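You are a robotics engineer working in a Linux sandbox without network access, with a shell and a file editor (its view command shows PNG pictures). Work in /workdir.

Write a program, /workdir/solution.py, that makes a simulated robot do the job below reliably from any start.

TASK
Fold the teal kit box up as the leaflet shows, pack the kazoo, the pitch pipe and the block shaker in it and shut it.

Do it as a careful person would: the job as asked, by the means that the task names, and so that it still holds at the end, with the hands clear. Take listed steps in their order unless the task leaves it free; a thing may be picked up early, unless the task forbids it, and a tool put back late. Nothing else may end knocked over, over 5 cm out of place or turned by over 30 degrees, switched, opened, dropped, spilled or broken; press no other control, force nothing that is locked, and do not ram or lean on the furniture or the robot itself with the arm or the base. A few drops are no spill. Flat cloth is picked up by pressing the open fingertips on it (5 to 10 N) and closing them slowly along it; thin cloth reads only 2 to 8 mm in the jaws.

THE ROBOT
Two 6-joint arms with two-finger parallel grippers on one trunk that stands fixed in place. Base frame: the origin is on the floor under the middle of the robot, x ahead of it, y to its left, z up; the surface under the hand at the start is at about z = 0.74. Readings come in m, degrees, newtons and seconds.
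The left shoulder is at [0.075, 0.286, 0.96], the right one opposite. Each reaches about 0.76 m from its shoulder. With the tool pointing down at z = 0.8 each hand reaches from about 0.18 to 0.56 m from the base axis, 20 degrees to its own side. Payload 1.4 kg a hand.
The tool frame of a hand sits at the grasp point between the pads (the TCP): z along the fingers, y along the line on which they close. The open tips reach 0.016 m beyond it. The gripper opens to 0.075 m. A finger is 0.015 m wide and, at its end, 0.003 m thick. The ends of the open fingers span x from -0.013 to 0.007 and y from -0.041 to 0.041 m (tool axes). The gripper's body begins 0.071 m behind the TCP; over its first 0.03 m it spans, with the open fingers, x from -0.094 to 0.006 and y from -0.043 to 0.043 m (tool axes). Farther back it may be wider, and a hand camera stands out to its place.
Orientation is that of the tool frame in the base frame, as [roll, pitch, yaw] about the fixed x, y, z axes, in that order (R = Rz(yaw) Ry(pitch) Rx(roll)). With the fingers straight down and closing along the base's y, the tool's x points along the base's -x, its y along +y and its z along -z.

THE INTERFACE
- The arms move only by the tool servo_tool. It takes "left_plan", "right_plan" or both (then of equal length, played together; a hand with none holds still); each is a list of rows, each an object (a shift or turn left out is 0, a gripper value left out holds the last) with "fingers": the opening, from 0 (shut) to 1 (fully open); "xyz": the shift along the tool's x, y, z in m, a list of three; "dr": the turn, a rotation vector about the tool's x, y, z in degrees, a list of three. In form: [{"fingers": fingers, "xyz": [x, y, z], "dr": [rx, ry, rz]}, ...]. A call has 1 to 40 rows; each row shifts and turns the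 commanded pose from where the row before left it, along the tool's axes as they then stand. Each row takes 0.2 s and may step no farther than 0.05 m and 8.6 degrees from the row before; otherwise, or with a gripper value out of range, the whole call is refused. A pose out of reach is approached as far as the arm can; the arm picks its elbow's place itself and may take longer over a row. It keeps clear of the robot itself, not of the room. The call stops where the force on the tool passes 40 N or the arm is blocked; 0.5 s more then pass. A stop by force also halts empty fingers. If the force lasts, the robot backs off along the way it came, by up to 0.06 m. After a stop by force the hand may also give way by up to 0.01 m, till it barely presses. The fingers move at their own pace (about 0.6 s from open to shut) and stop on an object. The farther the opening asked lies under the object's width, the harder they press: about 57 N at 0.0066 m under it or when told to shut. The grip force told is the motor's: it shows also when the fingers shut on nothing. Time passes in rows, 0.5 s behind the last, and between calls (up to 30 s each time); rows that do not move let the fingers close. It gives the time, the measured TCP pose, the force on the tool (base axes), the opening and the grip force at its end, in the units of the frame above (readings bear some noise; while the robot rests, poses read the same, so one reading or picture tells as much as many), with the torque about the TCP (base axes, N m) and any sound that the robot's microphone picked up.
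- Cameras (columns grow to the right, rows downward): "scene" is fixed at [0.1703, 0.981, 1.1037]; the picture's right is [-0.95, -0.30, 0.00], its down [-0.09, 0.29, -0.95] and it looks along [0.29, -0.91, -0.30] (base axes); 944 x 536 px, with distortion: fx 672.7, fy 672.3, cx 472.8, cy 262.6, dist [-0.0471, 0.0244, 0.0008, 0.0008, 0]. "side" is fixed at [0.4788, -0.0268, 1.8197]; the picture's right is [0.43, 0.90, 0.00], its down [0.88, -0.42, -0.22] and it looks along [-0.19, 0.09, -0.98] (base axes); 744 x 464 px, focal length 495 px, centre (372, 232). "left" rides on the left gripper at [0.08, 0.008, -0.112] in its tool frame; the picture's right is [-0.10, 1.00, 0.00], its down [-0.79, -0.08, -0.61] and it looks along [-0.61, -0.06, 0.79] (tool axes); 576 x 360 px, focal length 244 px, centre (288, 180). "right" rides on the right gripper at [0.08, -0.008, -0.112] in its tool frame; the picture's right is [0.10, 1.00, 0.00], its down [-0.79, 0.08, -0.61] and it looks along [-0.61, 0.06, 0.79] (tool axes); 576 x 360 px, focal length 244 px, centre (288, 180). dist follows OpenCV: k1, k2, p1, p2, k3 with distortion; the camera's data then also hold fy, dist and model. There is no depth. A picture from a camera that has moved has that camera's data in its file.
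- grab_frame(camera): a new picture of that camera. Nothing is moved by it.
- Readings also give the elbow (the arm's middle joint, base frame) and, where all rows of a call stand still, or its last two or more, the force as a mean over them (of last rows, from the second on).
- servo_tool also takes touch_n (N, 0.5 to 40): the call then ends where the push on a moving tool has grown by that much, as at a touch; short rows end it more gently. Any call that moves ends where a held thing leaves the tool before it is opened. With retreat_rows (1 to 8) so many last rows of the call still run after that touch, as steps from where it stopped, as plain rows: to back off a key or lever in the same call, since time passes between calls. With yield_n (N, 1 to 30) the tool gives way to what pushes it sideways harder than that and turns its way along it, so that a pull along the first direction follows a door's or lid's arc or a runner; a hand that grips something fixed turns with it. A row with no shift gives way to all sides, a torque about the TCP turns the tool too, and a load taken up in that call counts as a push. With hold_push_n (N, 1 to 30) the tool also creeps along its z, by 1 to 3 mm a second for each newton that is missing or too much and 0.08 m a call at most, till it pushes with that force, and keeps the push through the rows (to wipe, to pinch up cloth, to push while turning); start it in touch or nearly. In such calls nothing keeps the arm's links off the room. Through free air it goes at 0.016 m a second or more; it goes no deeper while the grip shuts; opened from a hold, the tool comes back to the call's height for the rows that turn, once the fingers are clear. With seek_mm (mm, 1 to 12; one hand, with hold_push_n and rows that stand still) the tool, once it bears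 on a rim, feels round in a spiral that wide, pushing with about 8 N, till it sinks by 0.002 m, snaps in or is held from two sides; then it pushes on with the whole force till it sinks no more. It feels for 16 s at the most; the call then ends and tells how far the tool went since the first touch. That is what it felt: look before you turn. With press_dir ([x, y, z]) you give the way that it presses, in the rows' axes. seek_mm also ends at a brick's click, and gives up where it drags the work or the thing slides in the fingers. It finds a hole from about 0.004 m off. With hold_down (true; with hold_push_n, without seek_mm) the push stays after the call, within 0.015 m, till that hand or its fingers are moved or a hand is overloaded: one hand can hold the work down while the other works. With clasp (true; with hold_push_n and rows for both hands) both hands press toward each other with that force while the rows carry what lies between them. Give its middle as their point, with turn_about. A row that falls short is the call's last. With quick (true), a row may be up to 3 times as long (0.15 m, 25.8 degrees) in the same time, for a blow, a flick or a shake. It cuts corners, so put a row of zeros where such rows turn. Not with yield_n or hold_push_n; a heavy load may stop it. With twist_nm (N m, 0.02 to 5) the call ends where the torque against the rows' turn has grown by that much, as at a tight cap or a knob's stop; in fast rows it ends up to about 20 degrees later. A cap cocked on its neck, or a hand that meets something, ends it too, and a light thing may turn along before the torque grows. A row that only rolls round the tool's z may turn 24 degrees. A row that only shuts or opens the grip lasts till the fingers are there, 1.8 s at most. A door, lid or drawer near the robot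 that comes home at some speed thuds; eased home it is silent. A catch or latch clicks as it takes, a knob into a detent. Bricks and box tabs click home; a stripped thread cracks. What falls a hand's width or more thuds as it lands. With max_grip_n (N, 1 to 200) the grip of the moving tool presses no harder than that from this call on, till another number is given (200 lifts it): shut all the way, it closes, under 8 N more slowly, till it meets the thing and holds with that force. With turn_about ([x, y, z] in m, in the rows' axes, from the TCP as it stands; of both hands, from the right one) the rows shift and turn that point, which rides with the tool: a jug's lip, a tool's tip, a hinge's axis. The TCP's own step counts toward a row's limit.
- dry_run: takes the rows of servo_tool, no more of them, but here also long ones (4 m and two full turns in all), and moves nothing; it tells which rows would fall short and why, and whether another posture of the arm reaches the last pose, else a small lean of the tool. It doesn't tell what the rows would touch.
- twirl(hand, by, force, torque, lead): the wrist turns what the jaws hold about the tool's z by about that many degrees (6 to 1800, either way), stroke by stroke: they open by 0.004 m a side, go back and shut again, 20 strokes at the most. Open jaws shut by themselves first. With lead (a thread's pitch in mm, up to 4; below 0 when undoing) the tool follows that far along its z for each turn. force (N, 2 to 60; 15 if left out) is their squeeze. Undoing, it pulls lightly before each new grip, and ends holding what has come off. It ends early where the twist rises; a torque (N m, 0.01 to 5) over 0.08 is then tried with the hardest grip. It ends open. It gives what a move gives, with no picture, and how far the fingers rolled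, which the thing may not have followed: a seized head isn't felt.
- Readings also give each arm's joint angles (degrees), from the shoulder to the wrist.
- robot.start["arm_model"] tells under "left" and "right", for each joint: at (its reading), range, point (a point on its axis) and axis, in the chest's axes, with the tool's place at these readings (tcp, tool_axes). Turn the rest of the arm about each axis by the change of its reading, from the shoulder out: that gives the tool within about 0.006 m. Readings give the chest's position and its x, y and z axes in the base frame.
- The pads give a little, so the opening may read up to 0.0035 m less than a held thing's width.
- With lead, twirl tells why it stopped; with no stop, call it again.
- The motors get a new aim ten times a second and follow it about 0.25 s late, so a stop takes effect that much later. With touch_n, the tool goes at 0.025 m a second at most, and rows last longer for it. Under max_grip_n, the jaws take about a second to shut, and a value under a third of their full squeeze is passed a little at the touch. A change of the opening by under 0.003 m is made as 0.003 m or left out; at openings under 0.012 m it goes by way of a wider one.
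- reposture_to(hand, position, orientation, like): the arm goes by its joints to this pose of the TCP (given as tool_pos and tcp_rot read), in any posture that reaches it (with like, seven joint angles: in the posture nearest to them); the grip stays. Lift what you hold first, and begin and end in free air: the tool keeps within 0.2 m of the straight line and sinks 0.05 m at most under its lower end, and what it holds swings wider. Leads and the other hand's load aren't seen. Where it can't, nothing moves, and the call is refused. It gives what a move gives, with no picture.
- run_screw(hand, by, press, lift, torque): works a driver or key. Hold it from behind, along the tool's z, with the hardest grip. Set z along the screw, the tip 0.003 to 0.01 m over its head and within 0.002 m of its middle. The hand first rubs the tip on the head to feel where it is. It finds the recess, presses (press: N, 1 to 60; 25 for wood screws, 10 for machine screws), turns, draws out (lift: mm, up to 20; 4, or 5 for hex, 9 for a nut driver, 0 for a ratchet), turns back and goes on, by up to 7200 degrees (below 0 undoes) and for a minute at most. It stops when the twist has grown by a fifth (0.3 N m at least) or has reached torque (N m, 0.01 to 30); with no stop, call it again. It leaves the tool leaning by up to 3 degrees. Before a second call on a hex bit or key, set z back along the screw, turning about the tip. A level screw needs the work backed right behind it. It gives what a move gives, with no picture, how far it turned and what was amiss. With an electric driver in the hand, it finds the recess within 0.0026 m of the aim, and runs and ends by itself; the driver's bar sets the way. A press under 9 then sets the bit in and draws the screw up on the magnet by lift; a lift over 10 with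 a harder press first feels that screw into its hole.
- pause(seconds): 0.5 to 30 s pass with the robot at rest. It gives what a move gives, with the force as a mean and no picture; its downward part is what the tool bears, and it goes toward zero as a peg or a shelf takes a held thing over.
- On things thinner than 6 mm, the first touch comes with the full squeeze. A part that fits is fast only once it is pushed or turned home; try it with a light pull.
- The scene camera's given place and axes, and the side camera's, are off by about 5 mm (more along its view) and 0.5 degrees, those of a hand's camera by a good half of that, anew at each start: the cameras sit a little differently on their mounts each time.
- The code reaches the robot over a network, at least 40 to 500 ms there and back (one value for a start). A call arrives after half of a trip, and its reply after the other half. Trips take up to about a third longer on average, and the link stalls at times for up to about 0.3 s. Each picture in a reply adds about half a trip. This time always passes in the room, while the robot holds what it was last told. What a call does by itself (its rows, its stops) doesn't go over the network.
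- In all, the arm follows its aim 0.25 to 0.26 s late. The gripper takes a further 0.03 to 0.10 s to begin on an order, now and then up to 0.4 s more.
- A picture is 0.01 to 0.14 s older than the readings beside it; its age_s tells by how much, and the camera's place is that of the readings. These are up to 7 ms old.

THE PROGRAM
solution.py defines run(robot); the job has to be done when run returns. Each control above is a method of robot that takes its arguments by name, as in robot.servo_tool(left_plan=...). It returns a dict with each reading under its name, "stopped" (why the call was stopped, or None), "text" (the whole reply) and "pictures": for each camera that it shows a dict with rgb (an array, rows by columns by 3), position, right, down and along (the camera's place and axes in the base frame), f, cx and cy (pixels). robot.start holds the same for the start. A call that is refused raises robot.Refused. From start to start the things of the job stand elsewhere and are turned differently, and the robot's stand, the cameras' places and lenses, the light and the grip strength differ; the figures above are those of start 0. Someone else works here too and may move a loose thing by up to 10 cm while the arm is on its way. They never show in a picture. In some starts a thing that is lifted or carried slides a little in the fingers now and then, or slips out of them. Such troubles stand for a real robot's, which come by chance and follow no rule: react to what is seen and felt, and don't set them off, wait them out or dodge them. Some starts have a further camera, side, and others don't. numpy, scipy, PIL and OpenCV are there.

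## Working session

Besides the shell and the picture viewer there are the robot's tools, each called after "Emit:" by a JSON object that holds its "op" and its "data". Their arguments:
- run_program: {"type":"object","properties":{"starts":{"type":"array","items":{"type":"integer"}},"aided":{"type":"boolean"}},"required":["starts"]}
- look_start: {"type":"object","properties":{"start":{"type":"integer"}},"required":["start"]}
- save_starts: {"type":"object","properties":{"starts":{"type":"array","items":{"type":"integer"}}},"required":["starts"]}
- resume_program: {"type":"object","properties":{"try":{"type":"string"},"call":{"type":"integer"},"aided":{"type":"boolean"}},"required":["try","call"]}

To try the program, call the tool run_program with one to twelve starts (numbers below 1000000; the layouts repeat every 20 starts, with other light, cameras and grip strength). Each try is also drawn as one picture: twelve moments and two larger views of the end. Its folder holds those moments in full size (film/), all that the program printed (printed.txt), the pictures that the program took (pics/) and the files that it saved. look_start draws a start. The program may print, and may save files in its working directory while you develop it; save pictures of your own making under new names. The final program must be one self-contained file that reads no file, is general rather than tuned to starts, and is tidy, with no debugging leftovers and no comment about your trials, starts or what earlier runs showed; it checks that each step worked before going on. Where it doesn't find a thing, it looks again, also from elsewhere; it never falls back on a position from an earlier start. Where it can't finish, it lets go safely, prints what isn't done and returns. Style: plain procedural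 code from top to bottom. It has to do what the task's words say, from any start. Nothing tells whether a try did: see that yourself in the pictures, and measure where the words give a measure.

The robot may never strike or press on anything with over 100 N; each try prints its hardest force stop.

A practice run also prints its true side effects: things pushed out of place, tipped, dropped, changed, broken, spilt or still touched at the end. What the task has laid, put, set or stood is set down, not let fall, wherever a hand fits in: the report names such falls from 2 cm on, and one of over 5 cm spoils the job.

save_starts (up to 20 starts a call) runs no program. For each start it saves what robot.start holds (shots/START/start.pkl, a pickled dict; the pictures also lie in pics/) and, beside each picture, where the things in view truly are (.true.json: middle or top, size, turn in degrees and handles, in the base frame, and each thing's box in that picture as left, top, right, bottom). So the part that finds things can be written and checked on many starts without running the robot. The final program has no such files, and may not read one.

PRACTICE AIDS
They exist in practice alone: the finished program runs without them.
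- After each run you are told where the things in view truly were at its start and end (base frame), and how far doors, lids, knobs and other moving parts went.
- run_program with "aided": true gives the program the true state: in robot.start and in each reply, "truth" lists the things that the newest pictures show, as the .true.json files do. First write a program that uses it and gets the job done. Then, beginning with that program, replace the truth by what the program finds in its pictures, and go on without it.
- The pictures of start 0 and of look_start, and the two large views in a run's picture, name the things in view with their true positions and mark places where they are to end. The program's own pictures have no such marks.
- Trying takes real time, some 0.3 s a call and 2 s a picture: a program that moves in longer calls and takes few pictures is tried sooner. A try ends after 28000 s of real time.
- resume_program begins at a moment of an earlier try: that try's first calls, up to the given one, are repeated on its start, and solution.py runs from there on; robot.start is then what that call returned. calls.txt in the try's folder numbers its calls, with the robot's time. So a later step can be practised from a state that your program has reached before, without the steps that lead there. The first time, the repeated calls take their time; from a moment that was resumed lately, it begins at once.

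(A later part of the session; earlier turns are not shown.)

Emit:
{"op": "run_program", "data": {"starts": [230,231,232,233,234,235,236,237,238,239]}}

```text
start 230: the program ran to its end; ended at 2074 s after 811 calls; force stops 1, the hardest at 40 N; side effects: none; picture: runs/116_start230/film.png
truly, at the start (base frame, m): teal kit box middle [0.384, 0.251, 0.741], turned -10.0 degrees; kazoo middle [0.447, -0.129, 0.753], turned -170.0 degrees; teal kit box inside top [0.385, 0.253, 0.743], turned -10.0 degrees; pitch pipe middle [0.426, -0.013, 0.749], turned -10.0 degrees; block shaker middle [0.29, -0.006, 0.755], turned 150.0 degrees; blue patch lead middle [0.316, -0.407, 0.743]; teal kit box left side middle [0.282, 0.269, 0.741], turned to 0.0 degrees (shut 90.0, open 0.0); blue patch plug middle [0.295, -0.512, 0.747], turned 111.0 degrees; yellow patch lead middle [0.395, -0.406, 0.743]; blue patch plug middle [0.335, -0.512, 0.747], turned 12.0 degrees; teal kit box left front ear middle [0.263, 0.159, 0.741], turned to -0.0 degrees (shut 90.0, open 0.0); yellow patch plug middle [0.375, -0.512, 0.747], turned 171.0 degrees; teal kit box left back ear middle [0.301, 0.376, 0.741], turned to 0.0 degrees (shut 90.0, open 0.0); teal kit box front wall middle [0.365, 0.143, 0.741], turned to -0.0 degrees (shut 90.0, open 0.0); yellow patch plug middle [0.415, -0.512, 0.747], turned 14.0 degrees; teal kit box back wall middle [0.403, 0.359, 0.741], turned to -0.0 degrees (shut 90.0, open 0.0)
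truly, at the end (base frame, m): teal kit box middle [0.372, 0.049, 0.741], turned -2.0 degrees; kazoo middle [0.333, 0.059, 0.756], turned -91.0 degrees; teal kit box inside top [0.372, 0.051, 0.743], turned -2.0 degrees; pitch pipe middle [0.395, 0.005, 0.752], turned 50.0 degrees; block shaker middle [0.394, 0.075, 0.758], turned -92.0 degrees; blue patch lead middle [0.316, -0.407, 0.743]; blue patch plug middle [0.295, -0.512, 0.747], turned 111.0 degrees; blue patch plug middle [0.335, -0.512, 0.747], turned 12.0 degrees; yellow patch lead middle [0.395, -0.406, 0.743]; yellow patch plug middle [0.375, -0.512, 0.747], turned 171.0 degrees; yellow patch plug middle [0.415, -0.512, 0.747], turned 14.0 degrees; red patch plug middle [0.455, -0.512, 0.747], turned 128.0 degrees; red patch lead middle [0.475, -0.407, 0.743]; red patch plug middle [0.495, -0.512, 0.747], turned 130.0 degrees; yellow patch plug middle [0.535, -0.512, 0.747], turned 171.0 degrees; yellow patch lead middle [0.555, -0.406, 0.743]
truly, parts that move: teal kit box left side turns from 90 (shut) to 0 (open) degrees: 0 at the start, 0 to 134 on the way, 89 at the end; teal kit box left front ear turns from 90 (shut) to 0 (open) degrees: -0 at the start, -0 to 144.9 on the way, 89.6 at the end; teal kit box left back ear turns from 90 (shut) to 0 (open) degrees: 0 at the start, 0 to 143.6 on the way, 89.3 at the end; teal kit box front wall turns from 90 (shut) to 0 (open) degrees: -0 at the start, -0.1 to 90.7 on the way, 89.4 at the end; teal kit box back wall turns from 90 (shut) to 0 (open) degrees: -0 at the start, -0.1 to 90.6 on the way, 87.1 at the end; teal kit box right back ear turns from 90 (shut) to 0 (open) degrees: 0 at the start, 0 to 148.6 on the way, 89.4 at the end; teal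 kit box right side turns from 90 (shut) to 0 (open) degrees: 0 at the start, 0 to 124.1 on the way, 89 at the end; teal kit box lid turns from 90 (shut) to 0 (open) degrees: 0 at the start, 0 to 92.2 on the way, 92.2 at the end
The box is folded, packed and shut.

start 231: the program ran to its end; ended at 2125 s after 737 calls; force stops 0; side effects: none; picture: runs/116_start231/film.png
truly, at the start (base frame, m): teal kit box middle [0.321, 0.02, 0.741], turned -15.0 degrees; kazoo middle [0.266, -0.29, 0.753], turned -101.0 degrees; teal kit box inside top [0.322, 0.021, 0.743], turned -15.0 degrees; pitch pipe middle [0.479, -0.306, 0.749], turned 161.0 degrees; block shaker middle [0.452, -0.212, 0.755], turned -53.0 degrees; teal kit box left side middle [0.22, 0.046, 0.741], turned to 0.0 degrees (shut 90.0, open 0.0); teal kit box front wall middle [0.294, -0.086, 0.741], turned to -0.0 degrees (shut 90.0, open 0.0); teal kit box left front ear middle [0.193, -0.062, 0.741], turned to -0.0 degrees (shut 90.0, open 0.0); teal kit box wall top middle [0.287, -0.111, 0.741], turned to -0.0 degrees (shut 90.0, open 0.0); teal kit box inner wall middle [0.281, -0.136, 0.741], turned to 0.0 degrees (shut 90.0, open 0.0); teal kit box right side middle [0.422, -0.007, 0.741], turned to 0.0 degrees (shut 90.0, open 0.0); teal kit box back wall middle [0.349, 0.125, 0.741], turned to -0.0 degrees (shut 90.0, open 0.0); teal kit box left back ear middle [0.248, 0.151, 0.741], turned to 0.0 degrees (shut 90.0, open 0.0); teal kit box right front ear middle [0.394, -0.115, 0.741], turned to -0.0 degrees (shut 90.0, open 0.0); teal kit box right back ear middle [0.449, 0.099, 0.741], turned to 0.0 degrees (shut 90.0, open 0.0); blue patch lead middle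 [0.265, -0.557, 0.743]
truly, at the end (base frame, m): teal kit box middle [0.376, 0.045, 0.741], turned -3.0 degrees; kazoo middle [0.334, 0.04, 0.756], turned 86.0 degrees; pitch pipe middle [0.396, 0.005, 0.752], turned -111.0 degrees; block shaker middle [0.399, 0.075, 0.758], turned 87.0 degrees; yellow patch lead middle [0.345, -0.557, 0.743]; blue patch lead middle [0.265, -0.557, 0.743]; red patch lead middle [0.425, -0.557, 0.743]; yellow patch lead middle [0.505, -0.557, 0.743]; yellow patch plug middle [0.325, -0.662, 0.747], turned 171.0 degrees; blue patch plug middle [0.285, -0.662, 0.747], turned 12.0 degrees; yellow patch plug middle [0.365, -0.662, 0.747], turned 14.0 degrees; blue patch plug middle [0.245, -0.662, 0.747], turned 111.0 degrees; red patch plug middle [0.405, -0.662, 0.747], turned 128.0 degrees; red patch plug middle [0.445, -0.662, 0.747], turned 130.0 degrees; teal kit box left back ear middle [0.323, 0.131, 0.764], turned to 89.3 degrees (shut 90.0, open 0.0); teal kit box back wall middle [0.38, 0.133, 0.764], turned to 87.1 degrees (shut 90.0, open 0.0)
truly, parts that move: teal kit box left side turns from 90 (shut) to 0 (open) degrees: 0 at the start, 0 to 132.6 on the way, 89.1 at the end; teal kit box front wall turns from 90 (shut) to 0 (open) degrees: -0 at the start, -0.1 to 90.6 on the way, 89.4 at the end; teal kit box left front ear turns from 90 (shut) to 0 (open) degrees: -0 at the start, -0 to 144.6 on the way, 89.6 at the end; teal kit box wall top turns from 90 (shut) to 0 (open) degrees: -0 at the start, -1.7 to 82 on the way, 81.4 at the end; teal kit box inner wall turns from 90 (shut) to 0 (open) degrees: 0 at the start, 0 to 128.6 on the way, 97.6 at the end; teal kit box right side turns from 90 (shut) to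 0 (open) degrees: 0 at the start, 0 to 125.1 on the way, 89.4 at the end; teal kit box back wall turns from 90 (shut) to 0 (open) degrees: -0 at the start, -0.1 to 90.6 on the way, 87.1 at the end; teal kit box left back ear turns from 90 (shut) to 0 (open) degrees: 0 at the start, 0 to 154.4 on the way, 89.3 at the end
The box is folded, packed and shut.

start 232: the program ran to its end; ended at 1865 s after 704 calls; force stops 0; side effects: none; picture: runs/116_start232/film.png
truly, at the start (base frame, m): teal kit box middle [0.36, 0.215, 0.741], turned 21.0 degrees; kazoo middle [0.305, -0.216, 0.753], turned 131.0 degrees; teal kit box inside top [0.36, 0.216, 0.743], turned 21.0 degrees; pitch pipe middle [0.376, -0.081, 0.749], turned 48.0 degrees; block shaker middle [0.485, -0.054, 0.755], turned -6.0 degrees; teal kit box left side middle [0.263, 0.177, 0.741], turned to 0.0 degrees (shut 90.0, open 0.0); teal kit box back wall middle [0.321, 0.316, 0.741], turned to -0.0 degrees (shut 90.0, open 0.0); teal kit box front wall middle [0.4, 0.113, 0.741], turned to -0.0 degrees (shut 90.0, open 0.0); teal kit box right side middle [0.458, 0.252, 0.741], turned to 0.0 degrees (shut 90.0, open 0.0); teal kit box left back ear middle [0.224, 0.278, 0.741], turned to 0.0 degrees (shut 90.0, open 0.0); teal kit box wall top middle [0.41, 0.089, 0.741], turned to -0.0 degrees (shut 90.0, open 0.0); teal kit box left front ear middle [0.304, 0.073, 0.741], turned to -0.0 degrees (shut 90.0, open 0.0); teal kit box inner wall middle [0.419, 0.065, 0.741], turned to 0.0 degrees (shut 90.0, open 0.0); teal kit box right back ear middle [0.418, 0.354, 0.741], turned to 0.0 degrees (shut 90.0, open 0.0); teal kit box right front ear middle [0.498, 0.148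, 0.741], turned to -0.0 degrees (shut 90.0, open 0.0); teal kit box lid middle [0.283, 0.413, 0.741], turned to 0.0 degrees (shut 90.0, open 0.0)
truly, at the end (base frame, m): teal kit box middle [0.373, 0.046, 0.741], turned -2.0 degrees; kazoo middle [0.334, 0.051, 0.756], turned -93.0 degrees; teal kit box inside top [0.373, 0.047, 0.743], turned -2.0 degrees; pitch pipe middle [0.395, 0.004, 0.752], turned 92.0 degrees; block shaker middle [0.396, 0.08, 0.758], turned 88.0 degrees; blue patch lead middle [0.315, -0.407, 0.743]; yellow patch lead middle [0.395, -0.407, 0.743]; blue patch plug middle [0.335, -0.512, 0.747], turned 12.0 degrees; blue patch plug middle [0.295, -0.512, 0.747], turned 111.0 degrees; yellow patch plug middle [0.375, -0.512, 0.747], turned 171.0 degrees; yellow patch plug middle [0.415, -0.512, 0.747], turned 14.0 degrees; red patch plug middle [0.455, -0.512, 0.747], turned 128.0 degrees; red patch lead middle [0.475, -0.407, 0.743]; red patch plug middle [0.495, -0.512, 0.747], turned 130.0 degrees; yellow patch plug middle [0.535, -0.512, 0.747], turned 171.0 degrees; yellow patch lead middle [0.555, -0.407, 0.743]
truly, parts that move: teal kit box left side turns from 90 (shut) to 0 (open) degrees: 0 at the start, 0 to 130.8 on the way, 89.1 at the end; teal kit box back wall turns from 90 (shut) to 0 (open) degrees: -0 at the start, -0.1 to 90.6 on the way, 87.2 at the end; teal kit box front wall turns from 90 (shut) to 0 (open) degrees: -0 at the start, -0.1 to 90.8 on the way, 89.4 at the end; teal kit box right side turns from 90 (shut) to 0 (open) degrees: 0 at the start, 0 to 125 on the way, 89.1 at the end; teal kit box left back ear turns from 90 (shut) to 0 (open) degrees: 0 at the start, -1.7 to 143.5 on the way, 89.3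 at the end; teal kit box wall top turns from 90 (shut) to 0 (open) degrees: -0 at the start, -1.5 to 80.9 on the way, 80.6 at the end; teal kit box left front ear turns from 90 (shut) to 0 (open) degrees: -0 at the start, -0 to 143.5 on the way, 89.6 at the end; teal kit box inner wall turns from 90 (shut) to 0 (open) degrees: 0 at the start, 0 to 136.6 on the way, 98.4 at the end
The box is folded, packed and shut.

start 233: the program ran to its end; ended at 1905 s after 637 calls; force stops 1, the hardest at 40 N; side effects: none; picture: runs/116_start233/film.png
truly, at the start (base frame, m): teal kit box middle [0.365, 0.103, 0.741], turned -3.0 degrees; kazoo middle [0.323, -0.196, 0.753], turned 91.0 degrees; teal kit box inside top [0.365, 0.104, 0.743], turned -3.0 degrees; pitch pipe middle [0.555, -0.205, 0.749], turned 166.0 degrees; block shaker middle [0.412, -0.341, 0.755], turned -123.0 degrees; teal kit box left side middle [0.261, 0.108, 0.741], turned to 0.0 degrees (shut 90.0, open 0.0); teal kit box left front ear middle [0.255, -0.003, 0.741], turned to -0.0 degrees (shut 90.0, open 0.0); teal kit box front wall middle [0.359, -0.007, 0.741], turned to -0.0 degrees (shut 90.0, open 0.0); teal kit box wall top middle [0.357, -0.032, 0.741], turned to -0.0 degrees (shut 90.0, open 0.0); teal kit box inner wall middle [0.356, -0.058, 0.741], turned to 0.0 degrees (shut 90.0, open 0.0); teal kit box left back ear middle [0.267, 0.217, 0.741], turned to 0.0 degrees (shut 90.0, open 0.0); teal kit box back wall middle [0.371, 0.212, 0.741], turned to -0.0 degrees (shut 90.0, open 0.0); teal kit box right side middle [0.469, 0.097, 0.741], turned to 0.0 degrees (shut 90.0, open 0.0); teal kit box right front ear middle [0.462, -0.015, 0.741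], turned to -0.0 degrees (shut 90.0, open 0.0); teal kit box right back ear middle [0.475, 0.205, 0.741], turned to 0.0 degrees (shut 90.0, open 0.0); blue patch lead middle [0.265, -0.557, 0.743]
truly, at the end (base frame, m): teal kit box middle [0.373, 0.046, 0.741], turned -3.0 degrees; kazoo middle [0.335, 0.045, 0.756], turned 89.0 degrees; teal kit box inside top [0.373, 0.048, 0.743], turned -3.0 degrees; pitch pipe middle [0.396, 0.007, 0.752], turned -117.0 degrees; yellow patch lead middle [0.345, -0.557, 0.743]; blue patch lead middle [0.265, -0.557, 0.743]; red patch lead middle [0.425, -0.557, 0.743]; yellow patch lead middle [0.505, -0.557, 0.743]; yellow patch plug middle [0.325, -0.662, 0.747], turned 171.0 degrees; blue patch plug middle [0.285, -0.662, 0.747], turned 12.0 degrees; yellow patch plug middle [0.365, -0.662, 0.747], turned 14.0 degrees; blue patch plug middle [0.245, -0.662, 0.747], turned 111.0 degrees; red patch plug middle [0.405, -0.662, 0.747], turned 128.0 degrees; teal kit box left back ear middle [0.32, 0.132, 0.764], turned to 89.3 degrees (shut 90.0, open 0.0); red patch plug middle [0.445, -0.662, 0.747], turned 130.0 degrees; teal kit box back wall middle [0.377, 0.134, 0.764], turned to 87.2 degrees (shut 90.0, open 0.0)
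truly, parts that move: teal kit box left side turns from 90 (shut) to 0 (open) degrees: 0 at the start, 0 to 134.9 on the way, 89.1 at the end; teal kit box left front ear turns from 90 (shut) to 0 (open) degrees: -0 at the start, -1.4 to 144.3 on the way, 89.6 at the end; teal kit box front wall turns from 90 (shut) to 0 (open) degrees: -0 at the start, -0.1 to 90.7 on the way, 89.4 at the end; teal kit box wall top turns from 90 (shut) to 0 (open) degrees: -0 at the start, -1.6 to 83.1 on the way, 82.1 at the end; teal kit box inner wall turns from 90 (shut) to 0 (open) degrees: 0 at the start, 0 to 133.4 on the way, 96.9 at the end; teal kit box left back ear turns from 90 (shut) to 0 (open) degrees: 0 at the start, -1.4 to 153.7 on the way, 89.3 at the end; teal kit box back wall turns from 90 (shut) to 0 (open) degrees: -0 at the start, -0.2 to 90.6 on the way, 87.2 at the end; teal kit box right side turns from 90 (shut) to 0 (open) degrees: 0 at the start, 0 to 123.5 on the way, 89.3 at the end
The box is folded, packed and shut.

start 234: the program ran to its end; ended at 2314 s after 778 calls; force stops 2, the hardest at 40 N; side effects: none; picture: runs/116_start234/film.png
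truly, at the start (base frame, m): teal kit box middle [0.4, 0.243, 0.741], turned 4.0 degrees; kazoo middle [0.466, -0.213, 0.753], turned 8.0 degrees; teal kit box inside top [0.4, 0.245, 0.743], turned 4.0 degrees; pitch pipe middle [0.467, -0.03, 0.749], turned -28.0 degrees; block shaker middle [0.332, -0.147, 0.755], turned -2.0 degrees; teal kit box left side middle [0.296, 0.236, 0.741], turned to 0.0 degrees (shut 90.0, open 0.0); teal kit box left front ear middle [0.304, 0.124, 0.741], turned to -0.0 degrees (shut 90.0, open 0.0); teal kit box left back ear middle [0.289, 0.344, 0.741], turned to 0.0 degrees (shut 90.0, open 0.0); teal kit box front wall middle [0.408, 0.134, 0.741], turned to -0.0 degrees (shut 90.0, open 0.0); teal kit box back wall middle [0.392, 0.352, 0.741], turned to -0.0 degrees (shut 90.0, open 0.0); teal kit box wall top middle [0.41, 0.108, 0.741], turned to -0.0 degrees (shut 90.0, open 0.0); teal kit box inner wall middle [0.412, 0.083, 0.741], turned to 0.0 degrees (shut 90.0, open 0.0); teal kit box right side middle [0.504, 0.251, 0.741], turned to 0.0 degrees (shut 90.0, open 0.0); teal kit box right front ear middle [0.512, 0.139, 0.741], turned to -0.0 degrees (shut 90.0, open 0.0); teal kit box right back ear middle [0.496, 0.359, 0.741], turned to 0.0 degrees (shut 90.0, open 0.0); teal kit box left lid wing middle [0.29, 0.452, 0.741], turned to 0.0 degrees (shut 90.0, open 0.0)
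truly, at the end (base frame, m): teal kit box middle [0.37, 0.047, 0.741], turned -6.0 degrees; kazoo middle [0.329, 0.049, 0.756], turned 84.0 degrees; teal kit box inside top [0.37, 0.049, 0.743], turned -6.0 degrees; pitch pipe middle [0.389, 0.004, 0.752], turned 16.0 degrees; block shaker middle [0.393, 0.079, 0.758], turned 84.0 degrees; blue patch lead middle [0.365, -0.407, 0.743]; blue patch plug middle [0.345, -0.512, 0.747], turned 111.0 degrees; blue patch plug middle [0.385, -0.512, 0.747], turned 12.0 degrees; yellow patch lead middle [0.445, -0.407, 0.743]; yellow patch plug middle [0.425, -0.512, 0.747], turned 171.0 degrees; yellow patch plug middle [0.465, -0.512, 0.747], turned 14.0 degrees; red patch plug middle [0.505, -0.512, 0.747], turned 128.0 degrees; red patch lead middle [0.525, -0.407, 0.743]; red patch plug middle [0.545, -0.512, 0.747], turned 130.0 degrees; teal kit box left back ear middle [0.321, 0.136, 0.764], turned to 89.4 degrees (shut 90.0, open 0.0); teal kit box back wall middle [0.378, 0.135, 0.764], turned to 87.1 degrees (shut 90.0, open 0.0)
truly, parts that move: teal kit box left side turns from 90 (shut) to 0 (open) degrees: 0 at the start, 0 to 126.4 on the way, 89.1 at the end; teal kit box left front ear turns from 90 (shut) to 0 (open) degrees: -0 at the start, -3.6 to 145.3 on the way, 89.6 at the end; teal kit box left back ear turns from 90 (shut) to 0 (open) degrees: 0 at the start, -1.3 to 154.9 on the way, 89.4 at the end; teal kit box front wall turns from 90 (shut) to 0 (open) degrees: -0 at the start, -0.1 to 91.1 on the way, 89.4 at the end; teal kit box back wall turns from 90 (shut) to 0 (open) degrees: -0 at the start, -0.1 to 90.6 on the way, 87.1 at the end; teal kit box wall top turns from 90 (shut) to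 0 (open) degrees: -0 at the start, -1.7 to 81.9 on the way, 79.9 at the end; teal kit box inner wall turns from 90 (shut) to 0 (open) degrees: 0 at the start, 0 to 127.3 on the way, 99.1 at the end; teal kit box right side turns from 90 (shut) to 0 (open) degrees: 0 at the start, 0 to 126.5 on the way, 89.3 at the end
Trying to make room for the folding: the fingers missed the pitch pipe.
Trying to fold the lid's wings and flap up: a move was cut short (out of reach).
The box is folded, packed and shut.

start 235: the program ran to its end; ended at 2294 s after 808 calls; force stops 0; side effects: none; picture: runs/116_start235/film.png
truly, at the start (base frame, m): teal kit box middle [0.326, 0.117, 0.741], turned 20.0 degrees; kazoo middle [0.452, -0.233, 0.753], turned 64.0 degrees; teal kit box inside top [0.326, 0.119, 0.743], turned 20.0 degrees; pitch pipe middle [0.243, -0.27, 0.749], turned 179.0 degrees; block shaker middle [0.248, -0.138, 0.755], turned -145.0 degrees; teal kit box front wall middle [0.363, 0.014, 0.741], turned to -0.0 degrees (shut 90.0, open 0.0); teal kit box left side middle [0.228, 0.082, 0.741], turned to 0.0 degrees (shut 90.0, open 0.0); teal kit box wall top middle [0.372, -0.01, 0.741], turned to -0.0 degrees (shut 90.0, open 0.0); teal kit box right side middle [0.425, 0.152, 0.741], turned to 0.0 degrees (shut 90.0, open 0.0); teal kit box left front ear middle [0.266, -0.023, 0.741], turned to -0.0 degrees (shut 90.0, open 0.0); teal kit box back wall middle [0.29, 0.22, 0.741], turned to -0.0 degrees (shut 90.0, open 0.0); teal kit box inner wall middle [0.381, -0.034, 0.741], turned to 0.0 degrees (shut 90.0, open 0.0); teal kit box right front ear middle [0.462, 0.047, 0.741], turned to -0.0 degrees (shut 90.0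, open 0.0); teal kit box left back ear middle [0.192, 0.184, 0.741], turned to 0.0 degrees (shut 90.0, open 0.0); teal kit box right back ear middle [0.388, 0.254, 0.741], turned to 0.0 degrees (shut 90.0, open 0.0); leaflet middle [0.61, 0.136, 0.873], turned -94.0 degrees
truly, at the end (base frame, m): teal kit box middle [0.375, 0.049, 0.741], turned -4.0 degrees; kazoo middle [0.337, 0.049, 0.756], turned 87.0 degrees; teal kit box inside top [0.375, 0.05, 0.743], turned -4.0 degrees; pitch pipe middle [0.399, 0.003, 0.752], turned -111.0 degrees; block shaker middle [0.4, 0.082, 0.758], turned -94.0 degrees; yellow patch lead middle [0.345, -0.507, 0.743]; blue patch lead middle [0.265, -0.507, 0.743]; red patch lead middle [0.425, -0.507, 0.743]; yellow patch plug middle [0.325, -0.612, 0.747], turned 171.0 degrees; blue patch plug middle [0.285, -0.612, 0.747], turned 12.0 degrees; yellow patch plug middle [0.365, -0.612, 0.747], turned 14.0 degrees; blue patch plug middle [0.245, -0.612, 0.747], turned 111.0 degrees; red patch plug middle [0.405, -0.612, 0.747], turned 128.0 degrees; yellow patch lead middle [0.505, -0.507, 0.743]; red patch plug middle [0.445, -0.612, 0.747], turned 130.0 degrees; yellow patch plug middle [0.485, -0.612, 0.747], turned 171.0 degrees
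truly, parts that move: teal kit box front wall turns from 90 (shut) to 0 (open) degrees: -0 at the start, -0.1 to 90.9 on the way, 89.4 at the end; teal kit box left side turns from 90 (shut) to 0 (open) degrees: 0 at the start, 0 to 130.1 on the way, 89 at the end; teal kit box wall top turns from 90 (shut) to 0 (open) degrees: -0 at the start, -1.8 to 80 on the way, 79.8 at the end; teal kit box right side turns from 90 (shut) to 0 (open) degrees: 0 at the start, 0 to 125.6 on the way, 89 at the end; teal kit box left front ear turns from 90 (shut) to 0 (open) degrees: -0 at the start, -0 to 146.2 on the way, 89.6 at the end; teal kit box back wall turns from 90 (shut) to 0 (open) degrees: -0 at the start, -0.1 to 90.6 on the way, 87.1 at the end; teal kit box inner wall turns from 90 (shut) to 0 (open) degrees: 0 at the start, 0 to 123.1 on the way, 99.2 at the end; teal kit box right front ear turns from 90 (shut) to 0 (open) degrees: -0 at the start, -0 to 146.2 on the way, 89.6 at the end
The box is folded, packed and shut.

start 236: the program ran to its end; ended at 1598 s after 762 calls; force stops 0; side effects: none; picture: runs/116_start236/film.png
truly, at the start (base frame, m): teal kit box middle [0.302, 0.129, 0.741], turned 3.0 degrees; kazoo middle [0.296, -0.254, 0.753], turned 32.0 degrees; teal kit box inside top [0.302, 0.131, 0.743], turned 3.0 degrees; pitch pipe middle [0.2, -0.14, 0.749], turned -154.0 degrees; block shaker middle [0.425, -0.207, 0.755], turned 19.0 degrees; teal kit box inner wall middle [0.311, -0.031, 0.741], turned to 0.0 degrees (shut 90.0, open 0.0); teal kit box front wall middle [0.308, 0.02, 0.741], turned to -0.0 degrees (shut 90.0, open 0.0); teal kit box left front ear middle [0.204, 0.012, 0.741], turned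 to -0.0 degrees (shut 90.0, open 0.0); teal kit box wall top middle [0.309, -0.006, 0.741], turned to -0.0 degrees (shut 90.0, open 0.0); teal kit box left side middle [0.198, 0.123, 0.741], turned to 0.0 degrees (shut 90.0, open 0.0); teal kit box right front ear middle [0.412, 0.023, 0.741], turned to -0.0 degrees (shut 90.0, open 0.0); teal kit box right side middle [0.406, 0.135, 0.741], turned to 0.0 degrees (shut 90.0, open 0.0); teal kit box back wall middle [0.296, 0.238, 0.741], turned to -0.0 degrees (shut 90.0, open 0.0); teal kit box left back ear middle [0.192, 0.232, 0.741], turned to 0.0 degrees (shut 90.0, open 0.0); teal kit box right back ear middle [0.4, 0.243, 0.741], turned to 0.0 degrees (shut 90.0, open 0.0); leaflet middle [0.566, 0.144, 0.873], turned -85.0 degrees
truly, at the end (base frame, m): teal kit box middle [0.362, 0.045, 0.741], turned -2.0 degrees; kazoo middle [0.324, 0.039, 0.756], turned 87.0 degrees; teal kit box inside top [0.362, 0.047, 0.743], turned -2.0 degrees; pitch pipe middle [0.33, -0.21, 0.749], turned -140.0 degrees; block shaker middle [0.425, -0.207, 0.755], turned 19.0 degrees; teal kit box lid flap middle [0.369, 0.295, 0.888], turned to 54.1 degrees (shut 90.0, open 0.0); teal kit box left lid wing middle [0.291, 0.225, 0.835], turned to 92.3 degrees (shut 90.0, open 0.0); teal kit box lid middle [0.368, 0.232, 0.819], turned to -0.0 degrees (shut 90.0, open 0.0); yellow patch lead middle [0.295, -0.507, 0.743]; red patch lead middle [0.375, -0.507, 0.743]; blue patch lead middle [0.215, -0.507, 0.743]; teal kit box right lid wing middle [0.443, 0.221, 0.835], turned to 92.5 degrees (shut 90.0, open 0.0); yellow patch lead middle [0.455, -0.507, 0.743]; yellow patch plug middle [0.315, -0.612, 0.747], turned 14.0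 degrees; yellow patch plug middle [0.275, -0.612, 0.747], turned 171.0 degrees; red patch plug middle [0.355, -0.612, 0.747], turned 128.0 degrees
truly, parts that move: teal kit box inner wall turns from 90 (shut) to 0 (open) degrees: 0 at the start, 0 to 128 on the way, 99.5 at the end; teal kit box front wall turns from 90 (shut) to 0 (open) degrees: -0 at the start, -0.1 to 91.4 on the way, 89.5 at the end; teal kit box left front ear turns from 90 (shut) to 0 (open) degrees: -0 at the start, -0 to 143.9 on the way, 89.6 at the end; teal kit box wall top turns from 90 (shut) to 0 (open) degrees: -0 at the start, -1.6 to 79.7 on the way, 79.5 at the end; teal kit box left side turns from 90 (shut) to 0 (open) degrees: 0 at the start, 0 to 134 on the way, 88.6 at the end; teal kit box right front ear turns from 90 (shut) to 0 (open) degrees: -0 at the start, -0 to 145.4 on the way, 89.6 at the end; teal kit box right side turns from 90 (shut) to 0 (open) degrees: 0 at the start, 0 to 133.7 on the way, 88.9 at the end; teal kit box back wall turns from 90 (shut) to 0 (open) degrees: -0 at the start, -0.1 to 81.9 on the way, 38 at the end
Trying to pack the instruments: the right hand cannot reach [0.516, 0.012, 0.805].
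Trying to pack the instruments: the box does not look as it should.
Trying to pack the instruments: the box does not look as it should.
Trying to pack the instruments: the box does not look as it should.
Trying to pack the instruments: the box does not look as it should.
Trying to pack the instruments: the box does not look as it should.
Not done: pack the instruments; shut the lid.

start 237: the program ran to its end; ended at 2334 s after 886 calls; force stops 0; side effects: none; picture: runs/116_start237/film.png
truly, at the start (base frame, m): teal kit box middle [0.33, 0.119, 0.741], turned -16.0 degrees; kazoo middle [0.412, -0.3, 0.753], turned 136.0 degrees; teal kit box inside top [0.33, 0.12, 0.743], turned -16.0 degrees; pitch pipe middle [0.351, -0.132, 0.749], turned -118.0 degrees; block shaker middle [0.535, -0.151, 0.755], turned -61.0 degrees; teal kit box front wall middle [0.299, 0.014, 0.741], turned to -0.0 degrees (shut 90.0, open 0.0); teal kit box wall top middle [0.292, -0.011, 0.741], turned to -0.0 degrees (shut 90.0, open 0.0); teal kit box left front ear middle [0.199, 0.04, 0.741], turned to -0.0 degrees (shut 90.0, open 0.0); teal kit box inner wall middle [0.285, -0.035, 0.741], turned to 0.0 degrees (shut 90.0, open 0.0); teal kit box left side middle [0.23, 0.148, 0.741], turned to 0.0 degrees (shut 90.0, open 0.0); teal kit box right front ear middle [0.399, -0.017, 0.741], turned to -0.0 degrees (shut 90.0, open 0.0); teal kit box right side middle [0.43, 0.09, 0.741], turned to 0.0 degrees (shut 90.0, open 0.0); teal kit box back wall middle [0.36, 0.224, 0.741], turned to -0.0 degrees (shut 90.0, open 0.0); teal kit box left back ear middle [0.26, 0.252, 0.741], turned to 0.0 degrees (shut 90.0, open 0.0); teal kit box right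 back ear middle [0.46, 0.194, 0.741], turned to 0.0 degrees (shut 90.0, open 0.0); leaflet middle [0.611, 0.128, 0.873], turned -91.0 degrees
truly, at the end (base frame, m): teal kit box middle [0.375, 0.059, 0.741], turned -2.0 degrees; kazoo middle [0.334, 0.065, 0.756], turned -93.0 degrees; teal kit box inside top [0.375, 0.061, 0.743], turned -2.0 degrees; pitch pipe middle [0.397, 0.014, 0.752], turned -63.0 degrees; block shaker middle [0.399, 0.097, 0.758], turned 88.0 degrees; yellow patch lead middle [0.345, -0.507, 0.743]; blue patch lead middle [0.265, -0.507, 0.743]; red patch lead middle [0.425, -0.507, 0.743]; yellow patch plug middle [0.325, -0.612, 0.747], turned 171.0 degrees; blue patch plug middle [0.285, -0.612, 0.747], turned 12.0 degrees; yellow patch plug middle [0.365, -0.612, 0.747], turned 14.0 degrees; blue patch plug middle [0.245, -0.612, 0.747], turned 111.0 degrees; red patch plug middle [0.405, -0.612, 0.747], turned 128.0 degrees; yellow patch lead middle [0.505, -0.507, 0.743]; red patch plug middle [0.445, -0.612, 0.747], turned 130.0 degrees; yellow patch plug middle [0.485, -0.612, 0.747], turned 171.0 degrees
truly, parts that move: teal kit box front wall turns from 90 (shut) to 0 (open) degrees: -0 at the start, -0.1 to 90.7 on the way, 89.5 at the end; teal kit box wall top turns from 90 (shut) to 0 (open) degrees: -0 at the start, -1.8 to 79.8 on the way, 79.5 at the end; teal kit box left front ear turns from 90 (shut) to 0 (open) degrees: -0 at the start, -0 to 143.8 on the way, 89.6 at the end; teal kit box inner wall turns from 90 (shut) to 0 (open) degrees: 0 at the start, 0 to 123.9 on the way, 99.5 at the end; teal kit box left side turns from 90 (shut) to 0 (open) degrees: 0 at the start, 0 to 133.9 on the way, 89 at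 the end; teal kit box right front ear turns from 90 (shut) to 0 (open) degrees: -0 at the start, -0 to 143.4 on the way, 89.6 at the end; teal kit box right side turns from 90 (shut) to 0 (open) degrees: 0 at the start, 0 to 125 on the way, 89 at the end; teal kit box back wall turns from 90 (shut) to 0 (open) degrees: -0 at the start, -0.1 to 90.6 on the way, 87.1 at the end
Trying to fold the lid's wings and flap up: the box has slid from its place.
The box is folded, packed and shut.

start 238: the program ran to its end; ended at 1842 s after 661 calls; force stops 1, the hardest at 40 N; side effects: none; picture: runs/116_start238/film.png
truly, at the start (base frame, m): teal kit box middle [0.386, 0.136, 0.741], turned 6.0 degrees; kazoo middle [0.342, -0.276, 0.753], turned 56.0 degrees; teal kit box inside top [0.386, 0.138, 0.743], turned 6.0 degrees; pitch pipe middle [0.46, -0.216, 0.749], turned 15.0 degrees; block shaker middle [0.34, -0.111, 0.755], turned 96.0 degrees; teal kit box left side middle [0.282, 0.124, 0.741], turned to 0.0 degrees (shut 90.0, open 0.0); teal kit box left back ear middle [0.27, 0.232, 0.741], turned to 0.0 degrees (shut 90.0, open 0.0); teal kit box back wall middle [0.374, 0.245, 0.741], turned to -0.0 degrees (shut 90.0, open 0.0); teal kit box left front ear middle [0.295, 0.013, 0.741], turned to -0.0 degrees (shut 90.0, open 0.0); teal kit box front wall middle [0.398, 0.028, 0.741], turned to -0.0 degrees (shut 90.0, open 0.0); teal kit box inner wall middle [0.404, -0.024, 0.741], turned to 0.0 degrees (shut 90.0, open 0.0); teal kit box wall top middle [0.401, 0.002, 0.741], turned to -0.0 degrees (shut 90.0, open 0.0); teal kit box right side middle [0.489, 0.148, 0.741], turned to 0.0 degrees (shut 90.0, open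 0.0); teal kit box right back ear middle [0.477, 0.256, 0.741], turned to 0.0 degrees (shut 90.0, open 0.0); teal kit box left lid wing middle [0.268, 0.34, 0.741], turned to 0.0 degrees (shut 90.0, open 0.0); teal kit box lid middle [0.362, 0.348, 0.741], turned to 0.0 degrees (shut 90.0, open 0.0)
truly, at the end (base frame, m): teal kit box middle [0.374, 0.049, 0.741], turned -4.0 degrees; kazoo middle [0.335, 0.048, 0.756], turned 86.0 degrees; teal kit box inside top [0.374, 0.051, 0.743], turned -4.0 degrees; block shaker middle [0.399, 0.085, 0.758], turned 86.0 degrees; blue patch lead middle [0.315, -0.457, 0.743]; yellow patch lead middle [0.395, -0.457, 0.743]; blue patch plug middle [0.335, -0.562, 0.747], turned 12.0 degrees; blue patch plug middle [0.295, -0.562, 0.747], turned 111.0 degrees; yellow patch plug middle [0.375, -0.562, 0.747], turned 171.0 degrees; red patch lead middle [0.475, -0.457, 0.743]; yellow patch plug middle [0.415, -0.562, 0.747], turned 14.0 degrees; red patch plug middle [0.455, -0.562, 0.747], turned 128.0 degrees; red patch plug middle [0.495, -0.562, 0.747], turned 130.0 degrees; yellow patch lead middle [0.555, -0.457, 0.743]; yellow patch plug middle [0.535, -0.562, 0.747], turned 171.0 degrees; teal kit box left back ear middle [0.323, 0.136, 0.764], turned to 89.3 degrees (shut 90.0, open 0.0)
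truly, parts that move: teal kit box left side turns from 90 (shut) to 0 (open) degrees: 0 at the start, 0 to 134.9 on the way, 89.1 at the end; teal kit box left back ear turns from 90 (shut) to 0 (open) degrees: 0 at the start, -1.3 to 143.8 on the way, 89.3 at the end; teal kit box back wall turns from 90 (shut) to 0 (open) degrees: -0 at the start, -0.1 to 90.6 on the way, 87.1 at the end; teal kit box left front ear turns from 90 (shut) to 0 (open) degrees: -0 at the start, -1.3 to 142.5 on the way, 89.6 at the end; teal kit box front wall turns from 90 (shut) to 0 (open) degrees: -0 at the start, -0.1 to 90.6 on the way, 89.4 at the end; teal kit box inner wall turns from 90 (shut) to 0 (open) degrees: 0 at the start, 0 to 126.4 on the way, 98.8 at the end; teal kit box wall top turns from 90 (shut) to 0 (open) degrees: -0 at the start, -1.7 to 80.5 on the way, 80.1 at the end; teal kit box right side turns from 90 (shut) to 0 (open) degrees: 0 at the start, 0 to 127.7 on the way, 89.1 at the end
The box is folded, packed and shut.

start 239: the program ran to its end; ended at 2120 s after 765 calls; force stops 0; side effects: none; picture: runs/116_start239/film.png
truly, at the start (base frame, m): teal kit box middle [0.486, 0.101, 0.741], turned -1.0 degrees; kazoo middle [0.383, -0.263, 0.753], turned 102.0 degrees; teal kit box inside top [0.486, 0.103, 0.743], turned -1.0 degrees; pitch pipe middle [0.653, -0.277, 0.749], turned 177.0 degrees; block shaker middle [0.598, -0.159, 0.755], turned 72.0 degrees; teal kit box left side middle [0.382, 0.104, 0.741], turned to 0.0 degrees (shut 90.0, open 0.0); teal kit box left front ear middle [0.379, -0.008, 0.741], turned to -0.0 degrees (shut 90.0, open 0.0); teal kit box inner wall middle [0.482, -0.06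, 0.741], turned to 0.0 degrees (shut 90.0, open 0.0); teal kit box wall top middle [0.483, -0.034, 0.741], turned to -0.0 degrees (shut 90.0, open 0.0); teal kit box left back ear middle [0.384, 0.212, 0.741], turned to 0.0 degrees (shut 90.0, open 0.0); teal kit box front wall middle [0.483, -0.008, 0.741], turned to -0.0 degrees (shut 90.0, open 0.0); blue patch lead middle [0.415, -0.557, 0.743]; yellow patch lead middle [0.495, -0.557, 0.743]; teal kit box back wall middle [0.488, 0.21, 0.741], turned to -0.0 degrees (shut 90.0, open 0.0); teal kit box right front ear middle [0.587, -0.013, 0.741], turned to -0.0 degrees (shut 90.0, open 0.0); teal kit box left lid wing middle [0.397, 0.319, 0.741], turned to 0.0 degrees (shut 90.0, open 0.0)
truly, at the end (base frame, m): teal kit box middle [0.379, 0.045, 0.741], turned -3.0 degrees; kazoo middle [0.34, 0.052, 0.756], turned -91.0 degrees; pitch pipe middle [0.401, 0.008, 0.752], turned -98.0 degrees; block shaker middle [0.403, 0.079, 0.758], turned 88.0 degrees; blue patch lead middle [0.415, -0.557, 0.743]; yellow patch lead middle [0.495, -0.557, 0.743]; blue patch plug middle [0.395, -0.662, 0.747], turned 111.0 degrees; blue patch plug middle [0.435, -0.662, 0.747], turned 12.0 degrees; teal kit box left back ear middle [0.326, 0.131, 0.764], turned to 89.3 degrees (shut 90.0, open 0.0); teal kit box back wall middle [0.383, 0.133, 0.764], turned to 87.1 degrees (shut 90.0, open 0.0); yellow patch plug middle [0.475, -0.662, 0.747], turned 171.0 degrees; red patch lead middle [0.575, -0.557, 0.743]; teal kit box right back ear middle [0.439, 0.126, 0.764], turned to 89.3 degrees (shut 90.0, open 0.0); yellow patch plug middle [0.515, -0.662, 0.747], turned 14.0 degrees; red patch plug middle [0.555, -0.662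, 0.747], turned 128.0 degrees; teal kit box lid middle [0.379, 0.052, 0.787], turned to 92.2 degrees (shut 90.0, open 0.0)
truly, parts that move: teal kit box left side turns from 90 (shut) to 0 (open) degrees: 0 at the start, 0 to 134.4 on the way, 89 at the end; teal kit box left front ear turns from 90 (shut) to 0 (open) degrees: -0 at the start, -0.5 to 141.3 on the way, 89.6 at the end; teal kit box inner wall turns from 90 (shut) to 0 (open) degrees: 0 at the start, 0 to 134.9 on the way, 98.8 at the end; teal kit box wall top turns from 90 (shut) to 0 (open) degrees: -0 at the start, -1.6 to 80.9 on the way, 80.2 at the end; teal kit box left back ear turns from 90 (shut) to 0 (open) degrees: 0 at the start, -0.5 to 143.9 on the way, 89.3 at the end; teal kit box front wall turns from 90 (shut) to 0 (open) degrees: -0 at the start, -0.1 to 90.8 on the way, 89.4 at the end; teal kit box back wall turns from 90 (shut) to 0 (open) degrees: -0 at the start, -0.1 to 90.6 on the way, 87.1 at the end; teal kit box right front ear turns from 90 (shut) to 0 (open) degrees: -0 at the start, -0 to 145.6 on the way, 89.6 at the end
The box is folded, packed and shut.
```

```bash
cd /workdir && md5sum solution.py && cat runs/116_start236/printed.txt | tail -20; ls runs/116_start236/pics | tail -40; tail -60 runs/116_start236/calls.txt | cut -c1-220
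```

```text
cd76b7a9cbc60927b29ecfddbdf18b56  solution.py
Trying to pack the instruments: the right hand cannot reach [0.516, 0.012, 0.805].
Trying to pack the instruments: the box does not look as it should.
Trying to pack the instruments: the box does not look as it should.
Trying to pack the instruments: the box does not look as it should.
Trying to pack the instruments: the box does not look as it should.
Trying to pack the instruments: the box does not look as it should.
Not done: pack the instruments; shut the lid.
632_right.json
632_right.png
634_right.json
634_right.png
636_right.json
636_right.png
638_right.json
638_right.png
641_right.json
641_right.png
644_right.json
644_right.png
653_right.json
653_right.png
679_right.json
679_right.png
687_right.json
687_right.png
695_right.json
695_right.png
702_right.json
702_right.png
705_right.json
705_right.png
707_right.json
707_right.png
709_right.json
709_right.png
711_right.json
711_right.png
714_right.json
714_right.png
717_right.json
717_right.png
727_right.json
727_right.png
754_right.json
754_right.png
762_right.json
762_right.png
703 1546.6 s servo_tool
704 1548.6 s servo_tool
705 1550.3 s servo_tool
706 1552.3 s servo_tool
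707 1553.2 s servo_tool
708 1553.3 s dry_run
709 1554.8 s servo_tool
710 1556.0 s servo_tool
711 1556.1 s dry_run
712 1557.4 s servo_tool
713 1561.6 s servo_tool
714 1562.5 s servo_tool
715 1562.6 s dry_run
716 1563.5 s servo_tool
717 1564.3 s servo_tool
718 1565.1 s servo_tool
719 1566.7 s servo_tool
720 1566.8 s dry_run
721 1567.6 s servo_tool
722 1568.5 s servo_tool
723 1569.3 s servo_tool
724 1569.4 s dry_run
725 1570.3 s servo_tool
726 1571.1 s servo_tool
727 1572.0 s servo_tool
728 1573.5 s servo_tool
729 1573.6 s dry_run
730 1574.5 s servo_tool
731 1575.3 s servo_tool
732 1576.2 s servo_tool
733 1576.3 s dry_run
734 1577.1 s servo_tool
735 1578.0 s servo_tool
736 1578.8 s servo_tool
737 1580.3 s servo_tool
738 1580.5 s dry_run
739 1581.3 s servo_tool
740 1582.1 s servo_tool
741 1583.0 s servo_tool
742 1583.1 s dry_run
743 1584.0 s servo_tool
744 1584.8 s servo_tool
745 1585.6 s servo_tool
746 1587.1 s servo_tool
747 1587.3 s dry_run
748 1588.1 s servo_tool
749 1589.0 s servo_tool
750 1589.8 s servo_tool
751 1589.9 s dry_run
752 1590.8 s servo_tool
753 1591.6 s servo_tool
754 1592.4 s servo_tool
755 1594.0 s servo_tool
756 1594.1 s dry_run
757 1595.0 s servo_tool
758 1595.8 s servo_tool
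759 1596.6 s servo_tool
760 1596.8 s dry_run
761 1597.6 s servo_tool
762 1598.4 s servo_tool
```

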